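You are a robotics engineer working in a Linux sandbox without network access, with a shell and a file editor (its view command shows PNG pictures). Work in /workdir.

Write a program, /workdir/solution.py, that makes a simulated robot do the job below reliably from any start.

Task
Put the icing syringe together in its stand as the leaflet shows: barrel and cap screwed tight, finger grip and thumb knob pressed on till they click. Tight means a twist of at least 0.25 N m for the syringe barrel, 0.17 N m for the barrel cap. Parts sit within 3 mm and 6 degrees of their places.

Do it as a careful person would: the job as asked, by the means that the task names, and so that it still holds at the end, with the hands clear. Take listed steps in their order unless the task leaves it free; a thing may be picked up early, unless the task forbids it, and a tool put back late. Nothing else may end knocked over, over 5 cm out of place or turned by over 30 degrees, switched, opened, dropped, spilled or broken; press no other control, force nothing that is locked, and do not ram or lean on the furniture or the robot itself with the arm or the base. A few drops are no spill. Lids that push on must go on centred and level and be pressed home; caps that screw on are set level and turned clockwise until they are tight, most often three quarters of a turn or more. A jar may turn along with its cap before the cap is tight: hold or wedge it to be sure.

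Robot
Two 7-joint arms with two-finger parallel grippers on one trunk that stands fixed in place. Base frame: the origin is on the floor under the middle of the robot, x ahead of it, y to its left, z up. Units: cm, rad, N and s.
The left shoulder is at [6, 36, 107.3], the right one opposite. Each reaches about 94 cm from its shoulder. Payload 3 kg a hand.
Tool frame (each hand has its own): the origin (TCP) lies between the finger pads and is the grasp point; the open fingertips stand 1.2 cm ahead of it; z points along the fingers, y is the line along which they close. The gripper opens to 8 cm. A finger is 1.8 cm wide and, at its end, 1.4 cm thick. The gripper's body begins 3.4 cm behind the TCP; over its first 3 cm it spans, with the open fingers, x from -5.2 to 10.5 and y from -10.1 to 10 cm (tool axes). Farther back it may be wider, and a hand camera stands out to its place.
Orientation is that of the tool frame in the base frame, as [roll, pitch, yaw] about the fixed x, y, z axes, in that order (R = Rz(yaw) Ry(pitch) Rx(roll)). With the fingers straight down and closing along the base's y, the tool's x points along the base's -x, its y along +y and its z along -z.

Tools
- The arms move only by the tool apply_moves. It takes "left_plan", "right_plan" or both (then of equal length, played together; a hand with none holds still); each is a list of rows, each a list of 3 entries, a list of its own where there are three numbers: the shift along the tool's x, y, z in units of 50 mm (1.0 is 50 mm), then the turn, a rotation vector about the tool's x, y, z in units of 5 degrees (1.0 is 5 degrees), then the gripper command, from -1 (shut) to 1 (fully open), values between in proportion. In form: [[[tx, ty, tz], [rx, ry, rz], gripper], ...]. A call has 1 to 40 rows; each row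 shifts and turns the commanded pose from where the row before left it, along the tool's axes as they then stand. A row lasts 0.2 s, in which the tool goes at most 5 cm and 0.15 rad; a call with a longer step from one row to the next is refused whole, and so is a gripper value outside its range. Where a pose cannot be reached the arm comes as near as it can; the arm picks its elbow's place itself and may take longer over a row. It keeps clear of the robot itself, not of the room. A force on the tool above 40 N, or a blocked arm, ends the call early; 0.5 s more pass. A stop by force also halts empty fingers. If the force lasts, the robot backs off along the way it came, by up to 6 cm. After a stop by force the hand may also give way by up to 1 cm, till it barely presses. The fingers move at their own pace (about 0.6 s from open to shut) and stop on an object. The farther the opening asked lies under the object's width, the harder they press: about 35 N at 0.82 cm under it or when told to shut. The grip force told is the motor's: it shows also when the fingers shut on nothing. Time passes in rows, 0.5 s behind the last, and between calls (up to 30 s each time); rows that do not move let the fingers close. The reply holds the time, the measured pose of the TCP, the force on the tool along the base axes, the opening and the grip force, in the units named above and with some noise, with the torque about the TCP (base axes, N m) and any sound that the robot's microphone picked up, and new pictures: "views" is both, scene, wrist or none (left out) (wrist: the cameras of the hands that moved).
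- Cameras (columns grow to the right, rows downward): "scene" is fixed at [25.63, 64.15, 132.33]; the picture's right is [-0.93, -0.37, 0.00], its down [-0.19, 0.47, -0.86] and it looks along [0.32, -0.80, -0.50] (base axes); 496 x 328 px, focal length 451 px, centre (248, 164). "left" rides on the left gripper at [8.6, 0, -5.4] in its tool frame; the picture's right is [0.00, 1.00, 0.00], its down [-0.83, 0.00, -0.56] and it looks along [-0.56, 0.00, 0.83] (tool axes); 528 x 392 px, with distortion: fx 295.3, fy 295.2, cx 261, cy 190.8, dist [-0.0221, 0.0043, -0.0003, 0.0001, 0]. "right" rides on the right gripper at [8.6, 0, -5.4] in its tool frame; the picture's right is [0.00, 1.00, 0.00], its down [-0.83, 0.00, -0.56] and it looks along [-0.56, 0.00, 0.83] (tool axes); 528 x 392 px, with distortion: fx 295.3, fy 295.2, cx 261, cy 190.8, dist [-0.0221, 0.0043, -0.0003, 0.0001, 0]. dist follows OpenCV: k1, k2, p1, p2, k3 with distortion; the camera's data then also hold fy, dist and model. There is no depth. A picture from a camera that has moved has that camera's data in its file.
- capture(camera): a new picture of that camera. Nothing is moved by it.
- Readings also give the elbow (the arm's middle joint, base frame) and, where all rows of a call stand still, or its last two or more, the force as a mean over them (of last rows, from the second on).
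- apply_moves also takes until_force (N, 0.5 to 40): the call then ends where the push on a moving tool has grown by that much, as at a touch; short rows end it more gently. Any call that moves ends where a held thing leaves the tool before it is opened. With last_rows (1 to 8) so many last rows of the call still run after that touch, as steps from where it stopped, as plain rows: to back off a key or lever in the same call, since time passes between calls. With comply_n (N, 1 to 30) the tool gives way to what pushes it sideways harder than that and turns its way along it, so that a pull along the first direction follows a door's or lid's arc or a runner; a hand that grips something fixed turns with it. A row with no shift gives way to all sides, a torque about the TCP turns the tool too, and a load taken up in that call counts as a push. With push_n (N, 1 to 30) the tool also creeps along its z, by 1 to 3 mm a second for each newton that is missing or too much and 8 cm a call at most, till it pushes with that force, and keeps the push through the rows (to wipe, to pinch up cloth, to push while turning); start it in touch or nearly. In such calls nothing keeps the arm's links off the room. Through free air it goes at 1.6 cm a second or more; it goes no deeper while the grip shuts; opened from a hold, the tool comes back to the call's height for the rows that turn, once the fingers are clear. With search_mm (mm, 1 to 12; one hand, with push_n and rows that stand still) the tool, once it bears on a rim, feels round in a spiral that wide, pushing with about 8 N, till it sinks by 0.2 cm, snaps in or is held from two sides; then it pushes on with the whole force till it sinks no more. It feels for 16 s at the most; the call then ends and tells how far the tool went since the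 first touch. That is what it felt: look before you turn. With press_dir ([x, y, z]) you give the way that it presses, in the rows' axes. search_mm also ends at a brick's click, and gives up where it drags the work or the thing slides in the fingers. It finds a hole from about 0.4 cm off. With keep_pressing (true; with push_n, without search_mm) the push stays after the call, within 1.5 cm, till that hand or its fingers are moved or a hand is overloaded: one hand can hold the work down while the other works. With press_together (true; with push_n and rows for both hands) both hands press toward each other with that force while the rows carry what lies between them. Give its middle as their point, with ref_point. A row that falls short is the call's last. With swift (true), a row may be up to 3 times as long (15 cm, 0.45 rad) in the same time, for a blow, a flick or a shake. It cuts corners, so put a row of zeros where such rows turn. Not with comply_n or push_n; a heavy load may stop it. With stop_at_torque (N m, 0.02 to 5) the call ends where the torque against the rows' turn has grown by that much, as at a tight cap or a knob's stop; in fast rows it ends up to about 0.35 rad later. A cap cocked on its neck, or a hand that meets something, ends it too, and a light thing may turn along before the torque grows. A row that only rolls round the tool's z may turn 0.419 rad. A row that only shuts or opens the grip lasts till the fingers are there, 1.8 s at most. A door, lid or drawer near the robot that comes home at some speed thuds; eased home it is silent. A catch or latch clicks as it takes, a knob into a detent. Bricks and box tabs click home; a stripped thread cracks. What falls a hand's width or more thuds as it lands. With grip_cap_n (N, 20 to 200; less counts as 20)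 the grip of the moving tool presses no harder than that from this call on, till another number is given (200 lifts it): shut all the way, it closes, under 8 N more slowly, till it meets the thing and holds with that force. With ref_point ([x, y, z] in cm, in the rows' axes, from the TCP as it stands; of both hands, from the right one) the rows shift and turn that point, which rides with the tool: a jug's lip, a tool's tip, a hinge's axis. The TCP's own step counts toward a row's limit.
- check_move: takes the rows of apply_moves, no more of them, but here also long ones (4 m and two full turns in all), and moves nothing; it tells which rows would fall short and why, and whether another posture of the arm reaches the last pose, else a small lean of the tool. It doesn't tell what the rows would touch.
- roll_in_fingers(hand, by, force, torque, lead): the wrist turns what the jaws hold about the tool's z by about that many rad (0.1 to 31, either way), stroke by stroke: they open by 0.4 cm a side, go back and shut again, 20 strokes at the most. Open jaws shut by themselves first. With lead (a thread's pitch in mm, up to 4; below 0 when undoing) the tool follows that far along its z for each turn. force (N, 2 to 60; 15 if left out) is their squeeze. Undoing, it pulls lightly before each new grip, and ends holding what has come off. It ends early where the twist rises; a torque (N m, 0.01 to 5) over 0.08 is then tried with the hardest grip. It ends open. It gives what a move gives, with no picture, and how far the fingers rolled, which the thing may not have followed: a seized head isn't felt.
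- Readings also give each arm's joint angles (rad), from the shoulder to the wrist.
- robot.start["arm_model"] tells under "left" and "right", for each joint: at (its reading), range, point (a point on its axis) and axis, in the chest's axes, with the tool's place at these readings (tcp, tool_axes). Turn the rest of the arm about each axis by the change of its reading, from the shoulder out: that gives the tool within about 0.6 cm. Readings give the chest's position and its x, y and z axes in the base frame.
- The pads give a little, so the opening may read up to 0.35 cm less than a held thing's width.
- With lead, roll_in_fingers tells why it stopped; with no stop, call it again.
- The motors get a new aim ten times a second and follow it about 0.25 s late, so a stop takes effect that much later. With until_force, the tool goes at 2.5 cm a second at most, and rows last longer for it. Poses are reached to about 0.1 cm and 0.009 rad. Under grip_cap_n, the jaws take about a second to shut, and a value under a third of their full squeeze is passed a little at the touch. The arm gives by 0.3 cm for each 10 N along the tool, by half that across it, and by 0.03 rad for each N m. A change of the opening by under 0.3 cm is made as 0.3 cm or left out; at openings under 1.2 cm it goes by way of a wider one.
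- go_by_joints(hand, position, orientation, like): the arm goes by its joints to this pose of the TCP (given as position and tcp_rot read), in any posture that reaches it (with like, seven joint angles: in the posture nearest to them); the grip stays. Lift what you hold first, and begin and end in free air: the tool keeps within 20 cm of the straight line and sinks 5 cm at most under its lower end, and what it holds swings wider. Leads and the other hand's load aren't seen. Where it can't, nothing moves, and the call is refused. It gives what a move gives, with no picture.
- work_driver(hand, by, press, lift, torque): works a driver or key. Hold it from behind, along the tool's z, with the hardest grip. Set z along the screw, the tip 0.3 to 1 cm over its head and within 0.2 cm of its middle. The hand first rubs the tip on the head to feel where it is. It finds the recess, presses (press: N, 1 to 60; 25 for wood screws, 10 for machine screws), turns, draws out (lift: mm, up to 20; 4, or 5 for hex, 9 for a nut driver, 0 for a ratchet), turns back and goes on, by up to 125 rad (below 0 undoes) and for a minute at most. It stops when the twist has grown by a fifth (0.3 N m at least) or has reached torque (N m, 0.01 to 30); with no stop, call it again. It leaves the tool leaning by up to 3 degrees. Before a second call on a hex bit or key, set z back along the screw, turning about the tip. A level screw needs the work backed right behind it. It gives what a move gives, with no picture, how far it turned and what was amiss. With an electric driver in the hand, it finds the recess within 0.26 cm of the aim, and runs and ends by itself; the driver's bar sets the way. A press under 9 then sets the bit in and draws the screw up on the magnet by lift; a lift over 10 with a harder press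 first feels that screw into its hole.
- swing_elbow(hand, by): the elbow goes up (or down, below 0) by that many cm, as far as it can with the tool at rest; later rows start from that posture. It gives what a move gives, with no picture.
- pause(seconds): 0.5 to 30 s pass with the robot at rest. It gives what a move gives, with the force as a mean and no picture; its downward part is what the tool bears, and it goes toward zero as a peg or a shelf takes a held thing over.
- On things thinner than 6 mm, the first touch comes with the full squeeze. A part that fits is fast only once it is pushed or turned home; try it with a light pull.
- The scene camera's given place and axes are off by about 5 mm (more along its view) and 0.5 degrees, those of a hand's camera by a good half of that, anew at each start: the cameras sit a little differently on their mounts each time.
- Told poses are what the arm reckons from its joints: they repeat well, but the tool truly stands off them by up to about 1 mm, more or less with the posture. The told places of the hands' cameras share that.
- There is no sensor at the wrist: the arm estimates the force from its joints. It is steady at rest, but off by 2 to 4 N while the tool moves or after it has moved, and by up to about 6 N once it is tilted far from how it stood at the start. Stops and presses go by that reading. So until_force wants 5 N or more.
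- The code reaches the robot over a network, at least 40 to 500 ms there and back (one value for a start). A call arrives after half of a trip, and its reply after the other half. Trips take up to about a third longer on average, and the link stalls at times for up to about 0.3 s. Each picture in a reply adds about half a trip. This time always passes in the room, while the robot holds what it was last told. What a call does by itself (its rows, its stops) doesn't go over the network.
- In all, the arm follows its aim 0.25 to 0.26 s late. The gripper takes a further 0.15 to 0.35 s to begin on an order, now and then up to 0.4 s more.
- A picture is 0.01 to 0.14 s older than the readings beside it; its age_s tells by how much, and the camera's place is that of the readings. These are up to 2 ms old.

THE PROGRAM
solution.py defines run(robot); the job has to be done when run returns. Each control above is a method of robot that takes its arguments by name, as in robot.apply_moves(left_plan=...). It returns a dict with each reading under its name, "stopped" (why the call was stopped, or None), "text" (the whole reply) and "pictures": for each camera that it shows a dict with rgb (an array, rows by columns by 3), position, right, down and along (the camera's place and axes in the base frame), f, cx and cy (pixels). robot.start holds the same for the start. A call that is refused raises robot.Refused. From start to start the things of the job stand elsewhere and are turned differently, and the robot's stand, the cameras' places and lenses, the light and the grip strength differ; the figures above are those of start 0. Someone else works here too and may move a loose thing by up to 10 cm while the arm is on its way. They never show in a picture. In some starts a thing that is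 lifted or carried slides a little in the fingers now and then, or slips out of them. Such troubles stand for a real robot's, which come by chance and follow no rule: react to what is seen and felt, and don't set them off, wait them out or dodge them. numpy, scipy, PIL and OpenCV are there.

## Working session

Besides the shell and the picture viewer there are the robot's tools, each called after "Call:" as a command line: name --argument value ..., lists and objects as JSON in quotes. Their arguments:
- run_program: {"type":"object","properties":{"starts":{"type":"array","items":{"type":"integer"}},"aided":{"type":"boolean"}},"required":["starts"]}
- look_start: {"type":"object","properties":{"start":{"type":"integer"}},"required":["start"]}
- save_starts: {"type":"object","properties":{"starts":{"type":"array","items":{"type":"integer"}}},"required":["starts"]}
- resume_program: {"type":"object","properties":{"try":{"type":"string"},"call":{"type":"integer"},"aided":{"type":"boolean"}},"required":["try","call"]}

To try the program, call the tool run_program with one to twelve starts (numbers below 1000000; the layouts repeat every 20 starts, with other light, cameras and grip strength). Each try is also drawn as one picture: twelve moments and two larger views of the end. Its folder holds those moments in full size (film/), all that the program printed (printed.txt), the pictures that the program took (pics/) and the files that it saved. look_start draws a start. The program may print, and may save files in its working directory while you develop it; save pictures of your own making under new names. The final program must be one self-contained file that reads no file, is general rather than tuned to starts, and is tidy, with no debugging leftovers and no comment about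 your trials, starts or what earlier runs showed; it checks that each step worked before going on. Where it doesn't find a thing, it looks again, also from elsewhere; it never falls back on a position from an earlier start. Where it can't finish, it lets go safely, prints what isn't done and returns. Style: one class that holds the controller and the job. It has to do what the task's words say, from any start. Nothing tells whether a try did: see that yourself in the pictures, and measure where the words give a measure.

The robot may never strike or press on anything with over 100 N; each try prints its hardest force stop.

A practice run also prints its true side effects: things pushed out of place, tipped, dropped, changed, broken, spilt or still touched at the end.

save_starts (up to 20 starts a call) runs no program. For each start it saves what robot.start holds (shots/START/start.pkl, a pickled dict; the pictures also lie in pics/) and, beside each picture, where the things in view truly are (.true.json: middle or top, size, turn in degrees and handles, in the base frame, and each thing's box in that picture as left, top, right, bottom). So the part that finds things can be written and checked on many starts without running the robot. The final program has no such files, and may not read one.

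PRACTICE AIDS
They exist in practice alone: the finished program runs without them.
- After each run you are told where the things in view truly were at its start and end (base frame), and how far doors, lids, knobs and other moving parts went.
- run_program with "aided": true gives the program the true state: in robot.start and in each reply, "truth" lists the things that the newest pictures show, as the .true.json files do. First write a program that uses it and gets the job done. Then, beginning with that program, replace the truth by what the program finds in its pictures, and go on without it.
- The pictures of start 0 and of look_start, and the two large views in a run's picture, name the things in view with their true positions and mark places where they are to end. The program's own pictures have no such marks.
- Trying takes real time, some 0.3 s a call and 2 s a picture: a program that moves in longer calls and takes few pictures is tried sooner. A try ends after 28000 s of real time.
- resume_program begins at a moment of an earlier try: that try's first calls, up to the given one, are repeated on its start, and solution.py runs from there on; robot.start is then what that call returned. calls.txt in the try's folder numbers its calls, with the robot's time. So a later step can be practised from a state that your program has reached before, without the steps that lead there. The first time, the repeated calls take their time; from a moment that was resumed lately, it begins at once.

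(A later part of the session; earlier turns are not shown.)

```bash
cd /workdir && sed -n 268,450p src/5_job.py
```

```text
            self.complete(name, views)
        return bool(found)

    def search_seat(self, name, views):
        reach = min(PARTS[name].mouth - PARTS[name].seat, 3) + 1.6
        return search_stand(name, views, self.others(name), self.seat_pose(name, 0), reach)

    def complete(self, name, views):
        """What the outline alone does not tell: the barrel's top end, and how the seal's holder lies."""
        thing, holder = self.things[name], self.things.get('holder')
        if name == 'barrel' and lies(thing):
            thing = self.things[name] = slid_home(thing, views, self.others(name))
        if name == 'barrel' and barrel_upside(thing, views, self.others(name)) < -1:
            thing.pose = thing.pose @ frame((0, 0, 10), turn(X, 180))
        if name == 'seal' and thing.pose[2, 2] < 0:
            thing.pose = thing.pose @ frame((0, 0, 0.6), turn(X, 180))
        if name == 'seal' and abs(middle_of(thing)[2] - 0.3 - TABLE - PEG_HEIGHT) < 0.4:
            if not holder or np.linalg.norm((apply(holder.pose, -HOLDER_PEG * X) - thing.pose[:3, 3])[:2]) > 1:
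                self.things['holder'] = find_holder(thing, views, self.others('holder'))

    def find(self, name):
        """Looks for a thing whose place is not known: round the hand, then over the whole table."""
        self.things.pop(name, None)
        if not self.load:
            self.openings[self.hand] = 8.0
        below = self.tool()[:3, 3] * (1, 1, 0) + TABLE * Z
        views = self.look_round(below, 42 if self.load else 34, 3)
        self.review(views)
        if self.search(name, views, SURE, below, MOVED) or self.search(name, views):
            return
        if self.load:
            self.lay_aside()
        views += self.sweep()
        self.review(views)
        if not self.search(name, views):
            raise RuntimeError(f'the {name} is not to be seen')

    def inspect(self, name):
        """Looks at a thing anew, from near and from three sides."""
        middle = middle_of(self.things[name])
        self.use('left' if middle[1] > 0 else 'right')
        self.openings[self.hand] = 8.0
        views = self.look_round(middle, 22, 3)
        self.review(views, but=name)
        if not self.search(name, views, FAIR, middle, MOVED, 1.5 * SURE):
            self.find(name)

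    def review(self, views, but=None):
        """Checks the things that these views show well, and looks anew for those that are no longer in their places."""
        gone = []
        for name, thing in self.things.items():
            if name not in ('holder', but):
                trial = altered(thing)
                fit([trial], views, self.others(name), (3, 1.5))
                if trial.shown > 0.7 and trial.match < 0.8 * FAIR:
                    gone.append(name)
        for name in gone:
            self.search(name, views, SURE, middle_of(self.things[name]), MOVED)

    def track(self, name, views):
        """Measures a thing in close views; tells whether it was where it had been thought to be."""
        thing = self.things[name]
        before = thing.pose
        fit([thing], views, self.others(name), (7, 4.5, 3, 2, 1.5, 1, 0.8))
        if thing.match < FAIR:
            if not self.search(name, views, FAIR + 0.04, middle_of(thing), MOVED):
                self.find(name)
                return False
        elif thing.match < SURE:
            self.search(name, views, thing.match + 0.08, middle_of(thing), 4)
        self.complete(name, views)
        self.review(views, but=name)
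        thing = self.things[name]
        thing.pose = aligned(thing.pose, before, LOOKS[name][1])
        shift, swing = difference(thing, before)
        return np.linalg.norm(shift) < 0.8 and swing < 17

    def check_hold(self, views):
        """Measures how the load sits in the fingers, for it may have slid or swung."""
        load, views, trials = self.load, [from_tool(view) for view in views], []
        downward, model = unit(-self.tool()[2, :3] * (1, 0, 1)), HELD_SHAPES[load.name]
        if load.name == 'seal':  # it is soft, and may be squashed between the fingers
            across, squash = load.hold[1, :3], max(0, 1 - self.reading('opening') / 3.85)
            model = shape([solid @ (np.eye(3) - squash * np.outer(across, across)) for solid in model.solids])
        for swing, slide in product((0, 12, -12, 25, -25), (0, 0.35, 0.7, 1.2)):
            pose = frame(slide * downward, turn(Y, swing)) @ load.hold
            trials.append(make_thing(load.name, pose, GRIPPED, model))
            fit(trials[-1:], views, (), (6, 4, 3, 2, 1.5, 1))
        best = max(trials, key=lambda trial: trial.match + 0.06 * (trial is trials[0]))
        best.pose = aligned(best.pose, load.hold, LOOKS[load.name][1])
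        shift, swing = difference(best, load.hold)
        if best.match > FAIR and (np.linalg.norm(shift) > 0.22 or swing > 2.5):
            load.hold = best.pose

    def survey(self):
        """Finds the table, the leaflets and the parts, and measures how the cameras sit on the hands."""
        self.hand = 'right'
        self.use('left')
        views = self.sweep()
        for camera in self.cameras.values():
            camera.wood = wood_chroma([v for v in views if v.camera is camera])
        self.map_room(views)
        if not self.search('stand', views, 0.2):
            self.find('stand')
        for name in ('ring', 'cap', 'knob'):
            self.search(name, views, 0.2)
        close = []
        for hand in ('right', 'left'):
            self.use(hand)
            close += self.look_round(self.things['stand'].pose[:3, 3] + 4 * Z, 23, 3)
        marks = {name: pinned(thing) for name, thing in self.things.items() if abs(thing.pose[2, 2]) > 0.99}
        cameras = list(self.cameras.values())
        for _ in range(2):
            fit(list(marks.values()), views + close, self.leaflets, (5, 4, 3, 2, 1.5, 1, 0.8), cameras)
        if marks['stand'].match < 0.9 * SURE:
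            raise RuntimeError('the views of the stand do not agree')
        self.things = {'stand': altered(marks['stand'], slack=RESTING)}
        for name in ('ring', 'cap', 'knob', 'barrel', 'plunger', 'grip', 'nozzle', 'seal'):
            self.search(name, views)
        self.map_room(views)

    def map_room(self, views):
        """The table's top, and a height map of what is not part of the job: leaflets, wall and clutter."""
        wood, seen = wood_cells(views)
        self.table, self.leaflets = table_top(wood), find_leaflets(views, wood, seen)
        heights = cv2.morphologyEx(height_map(self.leaflets), cv2.MORPH_CLOSE, np.ones((3, 3)))
        for leaflet in self.leaflets:
            heights[map_cells(leaflet.pose[:3, 3] + 7.25 * X)[0]:] = TABLE + 100
        known = widened(height_map(self.things.values(), heights), 2)[map_cells(CELLS)] > TABLE + 1
        clutter = (cv2.erode(self.table.astype(np.uint8), np.ones((5, 5))) > 0) & seen & (wood < 0.4) & ~known
        for height in np.arange(1.5, 12, 1.5):
            cells = map_cells(CELLS[clutter])
            heights[cells] = np.maximum(heights[cells], TABLE + height + 0.5)
            clutter &= wood_cells(views, height)[0] < 0.4
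        self.backdrop = heights

    # ------------------------------------------------------------ taking parts up

    def grasp_grid(self, name, density):
        """Slants off a part's axis, spins about it, and offsets along the fingers; at a density above 0, scattered."""
        period = LOOKS[name][1]
        spins = np.arange(0, 360, period) if period else heading(self.things[name].pose[2]) + np.arange(0, 360, 15)
        grid = np.array(list(product(range(-165, 181, 15), spins, [0])) * max(1, density * (40 if period else 6)))
        return (grid + (density > 0) * self.chance.uniform(-1, 1, grid.shape) * (7.5, 0 if period else 7.5, 0.2)).T

    def grasps(self, name, density):
        """The ways to pinch a part across its axis from above, cheapest first.
        For a tight spot (density above 0) more of them are tried, with the fingers less open, and also askew: the part
        then turns into line as they close."""
        thing, maps, found = self.things[name], self.maps([name]), []
        slants, spins, backs = self.grasp_grid(name, density)
        skews, gap = ((0, 10, -10, 20, -20), 0.9) if density else ((0,), FINGER_GAP)
        for (kind, (height, behind, width)), skew in product(enumerate(PARTS[name].holds), skews):
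            opening = width / np.cos(np.radians(skew)) + 1.9 * np.tan(np.radians(abs(skew))) + gap
            flats, cloud = 30 if name == 'ring' and width < CORNERS else 0, hand_cloud(opening)
            axes = turn(Z, spins + flats) @ turn(Y, slants) @ DOWN
            grasps = frame(height * Z, axes) @ frame(np.outer(behind + backs, -Z))
            poses = spun(thing.pose @ grasps, apply(thing.pose, height * Z), skew)
            index = np.flatnonzero((poses[:, 2, 2] < -0.3) & (abs(poses[:, 2, 1]) < 0.55))
            index = index[clearance(poses[index], cloud, maps[:1]) > 0][:150 * max(1, density)]
            index = index[~brushes(poses[index], opening, thing)]
            for hand in SIDE:
                costs = self.rate(hand, poses[index], cloud, maps) + 0.3 * (hand != self.hand)
                costs += 6 * abs(poses[index, 2, 1]) + 2 * (1 + poses[index, 2, 2]) + abs(skew) / 20
                found += [Record(hand=hand, approach=np.linalg.inv(thing.pose) @ poses[i], opening=opening, cost=cost,
                                 hold=np.linalg.inv(grasps[i]), kind=kind, slant=abs(slants[i]), width=width,
                                 rest=None, shift=None) for i, cost in zip(index, costs) if cost < np.inf]
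        return sorted(found, key=lambda grasp: grasp.cost)

    def seat_pose(self, name, spin):
        """Where a part belongs, turned by spin about the stand's axis."""
        stand, spec = self.things['stand'].pose, PARTS[name]
        return frame((*apply(stand, 6 * Z)[:2], TABLE + spec.seat), turn(Z, heading(stand[:3, 0]) + spin))

    def seat_spin(self, name, hand, hold, width):
        """The best turn at which a hand can put in a part held like this, and its cost."""
        spins, spec = np.arange(0, 360, LOOKS[name][1] or 15), PARTS[name]
        if name == 'grip':  # its wings go across two flats, as near as can be to the way the leaflet shows them
            spins = spins + 60 * round((90 - heading(self.things['stand'].pose[:3, 0])) / 60)
        poses = raised(self.seat_pose(name, spins), max(1, spec.short)) @ np.linalg.inv(hold)
        cloud, maps = hand_cloud(width + FINGER_GAP), self.maps(['stand', name])
        cost = self.rate(hand, poses, cloud, maps, 170 if name in self.turned else 0)
        cost += self.rate(hand, raised(poses, spec.mouth - spec.seat + 1.5), cloud, maps)
```

```bash
cd /workdir && sed -n 450,640p src/5_job.py
```

```text
        cost += self.rate(hand, raised(poses, spec.mouth - spec.seat + 1.5), cloud, maps)
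        cost[clearance(poses, cloud, [widened(height_map([self.things['stand']]), 0.25)]) == 0] = np.inf
        return spins[cost.argmin()], cost.min() / 2

    def open_room(self, name):
        """For each cell: how far it lies from things other than this one, and how far from the table's edge."""
        taken = self.maps([name], [0.25])[0][map_cells(CELLS)] > TABLE + 0.2
        return [cv2.distanceTransform(free.astype(np.uint8), cv2.DIST_L2, 5) * CELL for free in (~taken, self.table)]

    def free_spots(self, name):
        """Places on the table with room round them, near the stand, and what each costs."""
        room, inland = self.open_room(name)
        stand = self.things['stand'].pose[:2, 3] if 'stand' in self.things else self.tool()[:2, 3]
        score = np.minimum(room, 9) + np.minimum(inland, 10) - 0.1 * np.linalg.norm(CELLS - stand, axis=-1)
        score -= 6 * ramp(CELLS[..., 0], 55, 75)
        score[(room < 4) | (inland < 4)] = -9
        return [(CELLS[cell], (score.max() - score[cell]) / 3) for cell in peaks(score, 6, 6) if score[cell] > -9]

    def rest_pose(self, name, hand, hold, width, tilt, spots):
        """The best pose in which a hand can let go of a part held like this, and its cost. The part is tilted so about
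        the fingers' line; it may fall the last bit, and farther where it is to stand on its edge."""
        if not spots:
            return None, np.inf
        leans = turn(Y, [tilt, -tilt] if tilt else [0]) @ turn(Z, 90 - heading(hold[1]))
        axes = (turn(Z, np.arange(0, 360, 20))[:, None] @ leans).reshape(-1, 3, 3)
        model, falls = SHAPES[name], (0, 1, 2) if tilt > 90 else (0, 0.3)
        shifts = np.c_[-(axes @ model.middle)[:, :2], np.full(len(axes), TABLE - (model.skin @ axes[0, 2]).min())]
        rests = np.concatenate([frame(shifts + (*spot, fall), axes) for (spot, _), fall in product(spots, falls)])
        poses = rests @ np.linalg.inv(hold)
        cost = self.rate(hand, poses, hand_cloud(width + FINGER_GAP), self.maps([name]))
        cost += np.repeat([extra + 3 * fall for (_, extra), fall in product(spots, falls)], len(axes))
        cost += (tilt >= 90) * 2 * self.chance.random(len(cost))  # so that a pose that is of no use is not taken twice
        for i in np.argsort(cost)[:8]:
            if not brushes(poses[[i]], width + FINGER_GAP, make_thing(name, rests[i]))[0]:
                return rests[i], cost[i]
        return None, np.inf

    def direct_grasp(self, name, grasps):
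        """The best of these grasps that serves to put the part in, if any."""
        best, least = None, np.inf
        for grasp in sorted(grasps, key=lambda grasp: grasp.cost + grasp.slant / 15):
            cost = grasp.cost + grasp.slant / 15
            if grasp.kind == 0 and grasp.slant <= PARTS[name].slant + 1 and cost < least:
                cost += self.seat_spin(name, grasp.hand, grasp.hold, grasp.width)[1]
                best, least = (grasp, cost) if cost < least else (best, least)
        return best

    def relay_grasp(self, name, grasps):
        """The best of these grasps that serves to set the part down, at the first of its tilts that can be had."""
        best, least, spots = None, np.inf, self.free_spots(name)
        for tilt in PARTS[name].tilts:
            for grasp in grasps[:20]:
                if grasp.cost < least:
                    cost = grasp.cost + self.rest_pose(name, grasp.hand, grasp.hold, grasp.width, tilt, spots)[1]
                    best, least = (altered(grasp, rest=tilt), cost) if cost < least else (best, least)
            if best:
                return best

    def plan_grasp(self, name):
        """The grasp to take: one to put the part in with, or else one to set it down in a better pose."""
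        for density in (0, 1, 5):
            kinds = {}
            for grasp in self.grasps(name, density):
                kinds.setdefault((grasp.hand, grasp.kind, round(heading(grasp.hold[::2, 2]) / 15)), grasp)
            grasps = list(kinds.values())
            best = self.direct_grasp(name, grasps) or self.relay_grasp(name, grasps)
            if best:
                return best

    def lanes(self, name):
        """Shifts that would bring a part into the open, and what each costs; the best first.
        A part that lies goes rather along its axis, and a squat one so that it tips onto its bottom."""
        thing, (bare, wide), inland = self.things[name], self.maps([name], [0, 0.75]), self.open_room(name)[1]
        points, middle, axis, lanes = apply(thing.pose, thing.shape.skin[::4]), middle_of(thing), thing.pose[:3, 2], []
        for bearing, length in product(heading(axis) + np.arange(0, 360, 15), (3, 5, 8, 11)):
            ahead = turn(Z, bearing)[:, 0]
            way = points + np.arange(1, length + 1)[:, None, None] * ahead
            blocked = (way[..., 2] + 0.3 < bare[map_cells(way)]).mean(1).max()
            if blocked < 0.15 and inland[table_cells(way[-1])].min() > 2:
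                grasps = pointing_down(middle + length * ahead + Z, np.arange(0, 360, 30))
                crowded = 1 - clearance(grasps, hand_cloud(5)[::3], [wide]).mean()
                askew = 1 + ahead @ axis if PARTS[name].tilts is SQUAT else 1 - abs(ahead @ axis)
                lanes.append((length * ahead, 8 * crowded + 20 * blocked + 2 * askew * lies(thing) + 0.1 * length))
        return sorted(lanes, key=lambda lane: lane[1])

    def fingertip_spots(self, thing, ahead, drags, count):
        """Random spots behind a part, or just over its top, from which a fingertip can move it; and their run-ups."""
        points, middle, draw = apply(thing.pose, thing.shape.skin), middle_of(thing), self.chance.uniform
        if drags:
            top = points[points[:, 2] > points[:, 2].max() - 0.15]
            return self.chance.choice(top, count) + 0.45 * Z, np.zeros(count)
        aside, tall = np.cross(Z, ahead), np.ptp(points[:, 2])
        behind, gaps = ((points - middle) @ ahead)[abs((points - middle) @ aside) < 1.8].min(), draw(1.2, 3.2, count)
        spots = middle + np.outer(behind - gaps, ahead) + np.outer(draw(-0.7, 0.7, count), aside)
        tips_over = PARTS[thing.name].tilts is SQUAT and lies(thing)
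        heights = 0.6 * tall if tips_over else draw(0, 0.6 * tall if tall < 5 else 1, count)
        spots[:, 2] = points[:, 2].min() + 0.2 + heights
        return spots, gaps - 0.7

    def plan_shove(self, name):
        """The best way to get a part into the open with the shut fingers, or with the lower of the open ones:
        pushed from behind, or else dragged by its top."""
        thing, maps, best, count = self.things[name], self.maps([name]), Record(cost=np.inf), 600
        for (shift, extra), opening, drags in product(self.lanes(name), (0, 8), (False, True)):
            extra, cloud = extra + opening / 8 + 5 * drags, hand_cloud(opening)
            if extra + 3 > best.cost:
                continue
            leans = self.chance.normal(0, 0.4, (count, 3)) * (1, 1, 0)
            axes = exp(leans) @ turn(Z, self.chance.uniform(0, 360, count)) @ DOWN
            spots, runups = self.fingertip_spots(thing, unit(shift), drags, count)
            poses, ways = frame(spots - lowest_tip(axes, opening), axes), shift + np.outer(runups, unit(shift))
            index = np.flatnonzero(clearance(raised(poses, -0.6 * drags), cloud[::4], maps[:1]))[:80]
            index = index[~brushes(poses[index], opening, thing)]
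            for hand in SIDE if len(index) else ():
                cost = extra + 2 * np.linalg.norm(leans[index], axis=1)
                for share in (0, 0.5, 1):
                    cost += self.rate(hand, frame(share * ways[index]) @ poses[index], cloud, maps) / 3
                if cost.min() < best.cost:
                    i = index[cost.argmin()]
                    best = Record(hand=hand, approach=np.linalg.inv(thing.pose) @ poses[i], opening=opening,
                                  shift=ways[i], drags=drags, cost=cost.min())
        if best.cost == np.inf:
            raise RuntimeError(f'there is no way to get at the {name}')
        return best

    def reach_for(self, name):
        """Brings the fingers round a part, or up to one that has to be pushed first. Returns the plan and its goal."""
        for round_ in range(6):
            for needed in ('stand', name):
                if needed not in self.things:
                    self.find(needed)
            plan, thing = self.plan_grasp(name), self.things[name]
            if not plan and not round_:
                self.inspect(name)
                continue
            plan = plan or self.plan_shove(name)
            self.use(plan.hand)
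            self.openings[self.hand] = min(plan.opening, 8.0)
            if self.track(name, self.look_twice(raised(thing.pose @ plan.approach, 8), middle_of(thing))):
                goal = self.things[name].pose @ plan.approach
                if clearance(goal[None], self.cloud(), self.maps([name], [0]))[0]:
                    break
        else:
            raise RuntimeError(f'the {name} is not where it seemed to be')
        self.settle(raised(goal, 2.5 if plan.shift is None else 6))
        self.descend(goal, 7)
        if np.linalg.norm((self.tool() - goal)[:3, 3]) > 0.3:
            raise RuntimeError(f'the fingers met something on their way to the {name}')
        return plan, goal

    def shove(self, name, plan):
        start = self.tool()
        if plan.drags:
            self.descend(raised(start, -0.8), 5)
            self.push(self.rows(self.line(self.tool(), frame(plan.shift) @ self.tool(), 0.6)), 5)
        else:
            self.descend(frame(plan.shift) @ start, 12)
            self.move(self.line(self.tool(), frame(-0.3 * unit(plan.shift)) @ self.tool(), 1))
        self.things[name].pose = frame(0.8 * (self.tool() - start)[:3, 3] * (1, 1, 0)) @ self.things[name].pose
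        self.rise(7)

    def pick(self, name):
        """Takes a part up; returns the tilt at which it has to be set down first, or None."""
        for _ in range(4):
            plan, goal = self.reach_for(name)
            if plan.shift is None:
                break
            self.shove(name, plan)
        else:
            raise RuntimeError(f'the {name} stays in a tight spot')
        if name == 'seal' and (self.failures or name in self.carried):  # the fingertips must go right down beside it
            self.descend(raised(goal, -0.35), 5, 0.08)
        self.close_on(plan.width, PARTS[name].squeeze, PARTS[name].shut)
        miss = (np.linalg.inv(goal) @ self.tool())[:3, 3] * (1, 0, 1)
        self.load = Record(name=name, width=plan.width, hold=frame(-miss) @ plan.hold)
        self.carried.add(name)
        del self.things[name]
        self.rise(3)
        return plan.rest

    def set_down(self, tilt):
        """Sets the load down on a free spot of the table."""
        load = self.load
        rest, cost = self.rest_pose(load.name, self.hand, load.hold, load.width, tilt, self.free_spots(load.name))
        if cost == np.inf:
            raise RuntimeError(f'there is no place to set the {load.name} down')
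        self.check_hold(self.look_twice(raised(rest, 3) @ np.linalg.inv(load.hold), rest[:3, 3]))
        self.settle(raised(rest, 1) @ np.linalg.inv(load.hold))
        self.descend(raised(rest, -0.5) @ np.linalg.inv(load.hold), 5)
        self.set_opening(load.width + FINGER_GAP)
        self.things[load.name] = make_thing(load.name, rest, TUMBLED if tilt % 90 else RESTING)
```

```bash
cd /workdir && cat src/1_geometry.py src/2_vision.py
```

```text
"""Puts the icing syringe together in its stand.

The hand cameras find the parts by colour and measure them by fitting shape models to their edges. Grasps and paths
are chosen against a height map of the table. Each step is checked by height, force, sound and picture, and is done
again where it failed. Units: cm, N, N m; angles in degrees unless they come from the robot.
"""
from functools import lru_cache
from itertools import product
from types import SimpleNamespace as Record

import cv2
import numpy as np
from scipy.spatial.transform import Rotation

cv2.setNumThreads(1)

TABLE = 74.0
X, Y, Z = np.eye(3)


# ---------------------------------------------------------------- frames

def unit(v):
    return v / np.maximum(np.linalg.norm(v, axis=-1, keepdims=True), 1e-9)


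def turn(axis, degrees):
    """Rotation matrix (or matrices) about a unit axis."""
    return Rotation.from_rotvec(np.multiply.outer(np.radians(degrees), axis)).as_matrix()


def exp(vector):
    return Rotation.from_rotvec(vector).as_matrix()


def log(matrix):
    return Rotation.from_matrix(matrix).as_rotvec()


def frame(position=(0, 0, 0), axes=np.eye(3)):
    """Pose matrix (or matrices) from a position and axes."""
    position, axes = np.asarray(position, float), np.asarray(axes)
    pose = np.tile(np.eye(4), np.broadcast_shapes(position.shape[:-1], axes.shape[:-2]) + (1, 1))
    pose[..., :3, :3], pose[..., :3, 3] = axes, position
    return pose


def apply(pose, points):
    return points @ pose[:3, :3].T + pose[:3, 3]


def square(columns):
    """The rotation matrix nearest to three rounded axes."""
    u, _, v = np.linalg.svd(np.array(columns, float).T)
    return u @ v


def angle(a, b):
    return np.degrees(np.arccos(np.clip(np.dot(unit(a), unit(b)), -1, 1)))


def heading(v):
    return np.degrees(np.arctan2(v[1], v[0]))


def wrap(degrees, period=360):
    return (degrees + period / 2) % period - period / 2


def aligned(pose, like, period):
    """The pose of a thing that looks the same after each period (0: after any turn), turned nearest to another."""
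    spin = heading(like[:3, 0] @ pose[:3, :3])
    return pose @ frame(axes=turn(Z, period * round(spin / period) if period else spin))


def ramp(value, low, high):
    return np.clip((value - low) / (high - low), 0, 1)


# ---------------------------------------------------------------- shapes
# A solid is a grid of vertices, closed both ways: a row for each corner of its profile, a column for each step round.

def lathe(profile, place=np.eye(4), steps=36):
    """Solid of revolution from (radius, height) corners; a third entry makes that corner a hexagon."""
    a = np.arange(steps) * 2 * np.pi / steps
    hexagon, circle = 1 / np.cos((a + np.pi / 6) % (np.pi / 3) - np.pi / 6), 2 / (1 + np.cos(np.pi / steps))
    radii = [max(r, 1e-3) * (hexagon if flats else circle) for r, _, *flats in profile]
    return apply(place, np.array([np.c_[r * np.cos(a), r * np.sin(a), np.full(steps, corner[1])]
                                  for r, corner in zip(radii, profile)]))


def prism(corners, x0, x1, pieces=1):
    """Solid with a cross-section of (y, z) corners, drawn out along x."""
    corners = np.array(corners, float)
    loop = np.concatenate([np.linspace(a, b, pieces, endpoint=False) for a, b in zip(corners, np.roll(corners, -1, 0))])
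    hub = loop.mean(0) + 1e-3 * (loop - loop.mean(0))
    rows = [(x0, hub)] + [(x, loop) for x in np.linspace(x0, x1, pieces + 1)] + [(x1, hub)]
    return np.array([np.c_[np.full(len(loop), x), section] for x, section in rows])


def block(x0, x1, y0, y1, z0, z1):
    return prism([(y0, z0), (y1, z0), (y1, z1), (y0, z1)], x0, x1)


def faces(solids):
    return np.concatenate([np.stack([v, np.roll(v, -1, 1), np.roll(v, (-1, -1), (0, 1)), np.roll(v, -1, 0)], 2)
                           .reshape(-1, 4, 3) for v in solids])


def skin(solids, gap):
    """Points on the surface, about gap apart."""
    points = []
    for a, b, c, d in faces(solids):
        s, t = (np.linspace(0, 1, int(max(np.linalg.norm(p), np.linalg.norm(q)) / gap) + 2)[:, None]
                for p, q in ((b - a, c - d), (d - a, c - b)))
        points.append(((a + s * (b - a))[:, None] * (1 - t) + (d + s * (c - d))[:, None] * t).reshape(-1, 3))
    points = np.concatenate(points)
    return points[np.unique(np.round(points / gap * 1.3).astype(int), axis=0, return_index=True)[1]]


def shape(solids, gap=0.45):
    """What the picture fit needs of a thing: faces, and points along its edges with the two normals there."""
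    starts, ends, normals = [], [], []
    for v in solids:
        right, up = np.roll(v, -1, 1), np.roll(v, -1, 0)
        normal = unit(np.cross(np.roll(right, -1, 0) - v, up - right))
        for end, beside in ((right, np.roll(normal, 1, 0)), (up, np.roll(normal, 1, 1))):
            edge = (np.linalg.norm(end - v, axis=-1) > 0.06) & ((normal * beside).sum(-1) < 0.9999)
            starts.append(v[edge]), ends.append(end[edge]), normals.append(np.stack([normal, beside], 2)[edge])
    starts, ends, normals = map(np.concatenate, (starts, ends, normals))
    count = np.ceil(np.linalg.norm(ends - starts, axis=1) / gap).astype(int)
    edge = np.repeat(np.arange(len(count)), count)
    along = ((ends - starts) / count[:, None])[edge]
    at = starts[edge] + along * (np.concatenate([np.arange(n) for n in count]) + 0.5)[:, None]
    surface = skin(solids, 0.225)
    middle = (surface.min(0) + surface.max(0)) / 2
    return Record(solids=solids, faces=faces(solids), at=at, along=along, normals=normals[edge],
                  sharp=normals[edge].prod(1).sum(1) < 0.87, skin=surface, middle=middle,
                  radius=np.linalg.norm(surface - middle, axis=1).max())


def hand_solids(opening):
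    """The hand in the tool frame: two fingers, body, box, camera, its stalk, and the wrist."""
    finger = np.array([(0, 1.2), (0, -0.6), (1, -2.2), (1, -3.4), (2.7, -3.4), (2.7, -2.2), (1.45, 0), (1.45, 1.2)])
    finger = finger + (opening / 2, 0)
    return [prism(finger, -0.95, 0.95), prism(finger[::-1] * (-1, 1), -0.95, 0.95),
            block(-2.2, 2.2, -10.2, 10.2, -15, -3.4), block(-5.3, -2.2, -1.7, 1.7, -8, -4.2),
            block(7.3, 10.8, -1.5, 1.5, -8.2, -4.4), block(2.2, 9, -1.5, 1.5, -11, -7),
            lathe([(0, -28), (6, -28), (6, -15), (4.6, -11), (0, -11)], steps=12)]


HEX = True
HOLDER_PEG, PEG_HEIGHT = 3.6, 4.1  # how far the seal's peg is from the holder's middle; how high the seal lies on it
SOLIDS = {
    'stand': [lathe([(0, 0), (5.8, 0), (5.8, 0.85), (5.55, 1.15), (0, 1.15)]),
              lathe([(1.4, 5), (3.7, 5), (3.7, 6.5), (2.75, 6.5, HEX), (2.55, 6.3, HEX), (2.55, 5.6, HEX),
                     (1.4, 5.6)])],
    'ring': [lathe([(1.05, 0), (2.5, 0, HEX), (2.5, 2.1, HEX), (2.2, 2.1), (2.05, 1.95), (2.05, 0.33), (1.05, 0.33)])],
    'nozzle': [lathe([(0, 0), (0.5, 0), (0.96, 3), (1.95, 3), (1.95, 3.2), (1.04, 3.2), (1.04, 5.65), (0.8, 5.65),
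                      (0.8, 2.5), (0, 2.5)])],
    'seal': [lathe([(1.23, 0.02), (1.95, 0.02), (1.95, 0.58), (1.23, 0.58)])],
    'barrel': [lathe([(1.72, 0), (1.97, 0), (1.97, 1), (1.89, 1.3), (1.89, 8.7), (1.97, 9), (1.97, 10), (1.72, 10)])],
    'plunger': [lathe([(0, 0), (1.6, 0), (1.6, 1.7), (0.5, 1.7), (0.5, 12.45), (0.35, 12.45), (0.35, 13.45),
                       (0, 13.45)])],
    'cap': [lathe([(2.05, 0), (2.5, 0), (2.5, 1.58), (1, 1.58), (1, 2.75), (0.57, 2.75), (0.57, 1.2), (2.05, 1.2)])],
    'grip': [lathe([(1.04, 0), (1.5, 0), (1.5, 1.15), (1.04, 1.15)])] +
            [lathe([(1.03, -0.4), (1.31, -0.4), (1.31, 0.4), (1.03, 0.4)], frame((x, 0, 1.32), turn(X, 90)), 24)
             for x in (-2.62, 2.62)],
    'knob': [lathe([(0.37, 0), (1.4, 0), (1.4, 1.45), (0.7, 1.72), (0, 1.8), (0, 1), (0.37, 1)])],
    'rod': [lathe([(0, -3), (0.5, -3), (0.5, -1), (0.35, -1), (0.35, 0), (0, 0)])],
    'holder': [block(-6.5, 6.5, -3, 3, 0, 3.6),
               lathe([(1.2, 3.6), (1.25, 3.6), (1.25, 3.61), (1.2, 3.61)], frame(HOLDER_PEG * X)),
               lathe([(0, 3.6), (1.5, 3.6), (1.5, 4.1), (1.1, 4.1), (1.1, 4.4), (0, 4.4)], frame(-HOLDER_PEG * X))],
    'leaflet': [prism([(-7.25, 0), (7.25, 0), (7.25, 28.7)], -21, 21, 10)],
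}


# ---------------------------------------------------------------- pictures

AREA = np.array([(26.0, -52.0), (92.0, 78.0)])
CELL = 0.5
CELLS = np.stack(np.meshgrid(*(np.arange(a, b, CELL) for a, b in AREA.T), indexing='ij'), -1).astype(np.float32)


def table_cells(points):
    return tuple(((points[:, :2] - AREA[0]) / CELL).astype(int).clip(0, np.array(CELLS.shape[:2]) - 1).T)


def make_view(picture, camera, opening, tool, held=()):
    """A picture with its camera, and with the faces of the fingers and of the held solids, which screen part of it.
    camera.mount is the measured offset of the camera from its told place."""
    told = frame(picture['position'], square([picture['right'], picture['down'], picture['along']]))
    smooth = cv2.GaussianBlur(picture['rgb'], (0, 0), 0.7)
    grain = 1.5 + 2.5 * np.median(abs(np.diff(smooth[::2, :, 1].astype(np.float32), axis=1)).clip(0.5))
    return Record(rgb=picture['rgb'], smooth=smooth, grain=grain, camera=camera, told=told, pose=told @ camera.mount,
                  tool=tool, opening=opening, screen=apply(tool, faces([*hand_solids(opening)[:2], *held])),
                  focus=np.array([picture['f'], picture['fy']]), centre=np.array([picture['cx'], picture['cy']]),
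                  dist=picture['dist'])


def altered(record, **changes):
    return Record(**{**vars(record), **changes})


def from_tool(view):
    """The view as one of what the fingers hold, in the tool frame."""
    back = np.linalg.inv(view.tool)
    return altered(view, told=back @ view.told, pose=back @ view.pose, screen=faces(hand_solids(view.opening)[:2]))


def project(view, points):
    local = (points - view.pose[:3, 3]) @ view.pose[:3, :3]
    depth = np.maximum(local[..., 2], 1e-2)
    x, y = local[..., 0] / depth, local[..., 1] / depth
    r = np.minimum(x * x + y * y, 2)
    k1, k2, p1, p2, k3 = view.dist
    gain = 1 + r * (k1 + r * (k2 + r * k3))
    pixels = np.stack([x * gain + 2 * p1 * x * y + p2 * (r + 2 * x * x),
                       y * gain + 2 * p2 * x * y + p1 * (r + 2 * y * y)], -1)
    return np.clip(pixels * view.focus + view.centre, -5000, 5000)


def sample(image, pixels, method=cv2.INTER_LINEAR):
    """Image values at a table of pixels; zero outside the image."""
    return cv2.remap(image, pixels.astype(np.float32), None, method)


def chroma(view):
    """Logarithms of red over green, of green over blue, and of the brightness."""
    red, green, blue = np.moveaxis(np.log(cv2.GaussianBlur(view.rgb.astype(np.float32), (0, 0), 0.9) + 4), -1, 0)
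    return np.dstack([red - green, green - blue, np.maximum(red, green)])


def wood_chroma(views):
    """The table's colour as one camera shows it: the middle of the orange pixels."""
    pixels = np.concatenate([chroma(v)[:260:3, 120:400:3].reshape(-1, 3) for v in views])
    orange = pixels[(pixels[:, 1] > 0.6 * pixels[:, 0]) & (pixels[:, 2] > np.percentile(pixels[:, 2], 30))]
    return np.median(orange[orange[:, 1] > 0.7 * np.percentile(orange[:, 1], 80)], 0)


def colour_map(view, colour):
    """How far each pixel has a colour, from 0 to 1, judged against the table's wood."""
    redder, yellower, brighter = np.moveaxis(chroma(view) - view.camera.wood, -1, 0)
    red, blue, lit = ramp(redder, 0.12, 0.28), ramp(-redder, 0.42, 0.55), ramp(brighter, -1.6, -1.1)
    other = ramp(-yellower, 0.09, 0.22)
    return {'red': red * ramp(redder - yellower, 0.3, 0.55), 'blue': blue, 'pale': other * (1 - red) * (1 - blue) * lit,
            'wood': (1 - other) * (1 - ramp(redder - yellower, 0.3, 0.55)) * lit}[colour].astype(np.float32)


def open_pixels(view, screens):
    """1 where neither the hand nor one of these sets of faces is in the way."""
    mask = np.ones(view.rgb.shape[:2], np.uint8)
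    for quads in (view.screen, *screens):
        ahead = ((quads - view.pose[:3, 3]) @ view.pose[:3, 2] > 1).all(1)
        for corners in project(view, quads[ahead]).round().astype(np.int32):
            cv2.fillConvexPoly(mask, corners, 0)
    return cv2.erode(mask, np.ones((5, 5))).astype(np.float32)


def colour_layers(views, colour, screens):
    """A function of the height over the table: for each cell, how far the views show the colour there, and how many
    of them see it."""
    masks = [open_pixels(v, screens) for v in views]
    images, layers = [np.dstack([colour_map(v, colour) * m, m]) for v, m in zip(views, masks)], {}

    def layer(height):
        if height not in layers:
            points = np.dstack([CELLS, np.full(CELLS.shape[:2], TABLE + height, np.float32)])
            total = sum(sample(image, project(v, points)) for v, image in zip(views, images))
            layers[height] = total[..., 0] / np.maximum(total[..., 1], 0.5), total[..., 1]
        return layers[height]
    return layer


def colour_match(layer, points, ground):
    """For each cell: how well a thing made of these points, standing there, fills a patch of its colour."""
    cells = np.round(points[:, :2] / CELL).astype(int)
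    reach = abs(cells).max() + 4
    footprint = np.zeros((2 * reach + 1,) * 2, np.uint8)
    footprint[tuple((cells + reach).T)] = 1
    surround = np.float32(cv2.dilate(footprint, np.ones((7, 7))) - cv2.dilate(footprint, np.ones((3, 3))))
    step = CELL * np.ceil(np.ptp(points[:, 2]) / 5)
    heights, filled, seen = np.round(points[:, 2] / step) * step, 0, 0
    for height in np.unique(heights):
        kernel = np.zeros_like(surround)
        np.add.at(kernel, tuple((cells[heights == height] + reach).T), 1 / len(points))
        share, count = layer(height)
        filled = filled + cv2.filter2D(share, -1, kernel, borderType=cv2.BORDER_CONSTANT)
        seen = seen + cv2.filter2D(np.minimum(count, 1), -1, kernel, borderType=cv2.BORDER_CONSTANT)
    return filled / np.maximum(seen, 0.7) - 0.85 * cv2.filter2D(layer(ground)[0], -1, surround / surround.sum())


def hidden(points, eye, quads):
    """Which points lie behind one of these faces."""
    corners = (quads - eye).astype(np.float32)
    normals = unit(np.cross(corners[:, 2] - corners[:, 0], corners[:, 3] - corners[:, 1]))
    depth = (normals * corners[:, 0]).sum(1)
    corners, normals, depth = corners[depth < 0], normals[depth < 0], depth[depth < 0]
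    rays = (points - eye).astype(np.float32).T
    sides = np.cross(corners, np.roll(corners, -1, 1)).reshape(-1, 3)
    within = (sides @ rays <= 0).reshape(len(corners), 4, -1).all(1)
    return (within & (normals @ rays < depth[:, None] - 0.06)).any(0)


def in_sight(points, view, others):
    """Which points lie in the picture, and behind neither the hand nor one of the other things."""
    eye, pixels, blocking = view.pose[:3, 3], project(view, points), [view.screen]
    inside = ((pixels > 6) & (pixels < np.array(view.rgb.shape[1::-1]) - 7)).all(1)
    if inside.any():
        for other in others:
            middle = apply(other.pose, other.shape.middle) - eye
            if np.linalg.norm(np.cross(unit(points[inside] - eye), middle), axis=1).min() < other.shape.radius:
                blocking.append(apply(other.pose, other.shape.faces))
        inside[inside] = ~hidden(points[inside], eye, np.concatenate(blocking))
    return inside


def outline(thing, view, others):
    """The edge points of a thing that a view should show, and what share of its edges that is."""
    eye, model = view.pose[:3, 3], thing.shape
    front = np.einsum('ikj,ij->ik', model.normals, apply(np.linalg.inv(thing.pose), eye) - model.at) > 0
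    index = np.flatnonzero((front[:, 0] != front[:, 1]) | (model.sharp & front[:, 0]))
    index = index[~hidden(apply(thing.pose, model.at[index]), eye, apply(thing.pose, model.faces))]
    shown = in_sight(apply(thing.pose, model.at[index]), view, [other for other in others if other is not thing])
    return index[shown], shown.sum() / max(len(index), 1)


def edge_offsets(thing, view, index, spread):
    """For edge points of the model: how far the picture's edge lies off (px), how sure that is, the length that each
    point stands for, and how the offset changes as the point shifts."""
    points = apply(thing.pose, thing.shape.at[index])
    pixels = project(view, points)
    slope = np.stack([project(view, points + 0.01 * axis) - pixels for axis in (X, Y, Z)], -1) / 0.01
    tangent = np.einsum('nij,nj->ni', slope, thing.shape.along[index] @ thing.pose[:3, :3].T)
    length, tangent = np.minimum(np.linalg.norm(tangent, axis=1) / 4, 1), unit(tangent)
    normal, steps = tangent[:, ::-1] * (1, -1), np.arange(-np.ceil(2 * spread + 1.5), 2 * spread + 1.6, 0.5)
    line = pixels[:, None] + normal[:, None] * steps[:, None]
    profile = sum(sample(view.smooth, line + side * tangent[:, None], cv2.INTER_CUBIC).astype(np.float32)
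                  for side in (-1.5, -0.5, 0.5, 1.5)) / 4
    change = profile[:, 2:] - profile[:, :-2]
    strength = np.sqrt((change ** 2).sum(-1) + 4 * ((change - change.mean(-1, keepdims=True)) ** 2).sum(-1))
    before, here, after = strength[:, :-2], strength[:, 1:-1], strength[:, 2:]
    offsets = steps[2:-2] + 0.25 * np.clip((after - before) / np.maximum(2 * here - before - after, 1e-3), -1, 1)
    weights = (here >= before) * (here > after) * here ** 2 / (here ** 2 + (3 * view.grain) ** 2)
    weights = weights * np.exp(-offsets ** 2 / (2 * spread ** 2))
    total = weights.sum(1)
    return ((weights * offsets).sum(1) / np.maximum(total, 1e-9), weights.max(1), length,
            np.einsum('ni,nij->nj', normal, slope))


def fit(things, views, others=(), spreads=(4, 3, 2, 1.5, 1, 0.8), cameras=()):
    """Moves the things, and the mounts of these cameras, till the models' edges lie on those in the pictures.

    thing.slack tells how far each shift (cm) and turn (degrees) may be off. Afterwards thing.match is
    the share of its edges that the pictures bear out, and thing.shown the share that they show at best."""
    slack = np.concatenate([t.slack for t in things] + [(0.3, 0.3, 0.3, 0.4, 0.4, 0.4)] * len(cameras)).reshape(-1, 6)
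    prior = 1 / (slack * ((1,) * 3 + (np.pi / 180,) * 3)).ravel() ** 2
    moved, outlines = np.zeros(len(prior)), {}
    for round_, spread in enumerate((*spreads, None)):
        if round_ in (0, 3):
            outlines = {(i, j): outline(thing, view, (*things, *others))
                        for i, thing in enumerate(things) for j, view in enumerate(views)}
        normal, pull, borne = np.diag(prior), -prior * moved, np.zeros((len(things), 2))
        for (i, j), (index, _) in outlines.items():
            if len(index) < 4:
                continue
            thing, view = things[i], views[j]
            offset, sure, length, slope = edge_offsets(thing, view, index, spread or 1.0)
            borne[i] += sure @ length, length.sum()
            points, rows = apply(thing.pose, thing.shape.at[index]), np.zeros((len(index), len(slack), 6))
            rows[:, i] = np.c_[slope, np.cross(points - apply(thing.pose, thing.shape.middle), slope)]
            for k, camera in enumerate(cameras, len(things)):
                if camera is view.camera:
                    eye, axes = view.pose[:3, 3], view.pose[:3, :3]
                    rows[:, k] = -np.c_[slope @ axes, np.cross(points - eye, slope) @ axes]
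            rows, weight = rows.reshape(len(index), -1), length * sure / (sure + 0.2) / (spread or 1.0) ** 2
            normal, pull = normal + rows.T @ (rows * weight[:, None]), pull + rows.T @ (weight * offset)
        if spread is None:
            break
        step = np.linalg.solve(normal, pull)
        moved, step = moved + step, step.reshape(-1, 6)
        for thing, change in zip(things, step):
            middle = apply(thing.pose, thing.shape.middle)
            thing.pose = frame(middle + change[:3], exp(change[3:])) @ frame(-middle) @ thing.pose
        for camera, change in zip(cameras, step[len(things):]):
            camera.mount = camera.mount @ frame(change[:3], exp(change[3:]))
        for view in views:
            view.pose = view.told @ view.camera.mount
    for i, thing in enumerate(things):
        thing.match = borne[i, 0] / max(borne[i, 1], 10)
        thing.shown = max(outlines[i, j][1] for j in range(len(views)))
```

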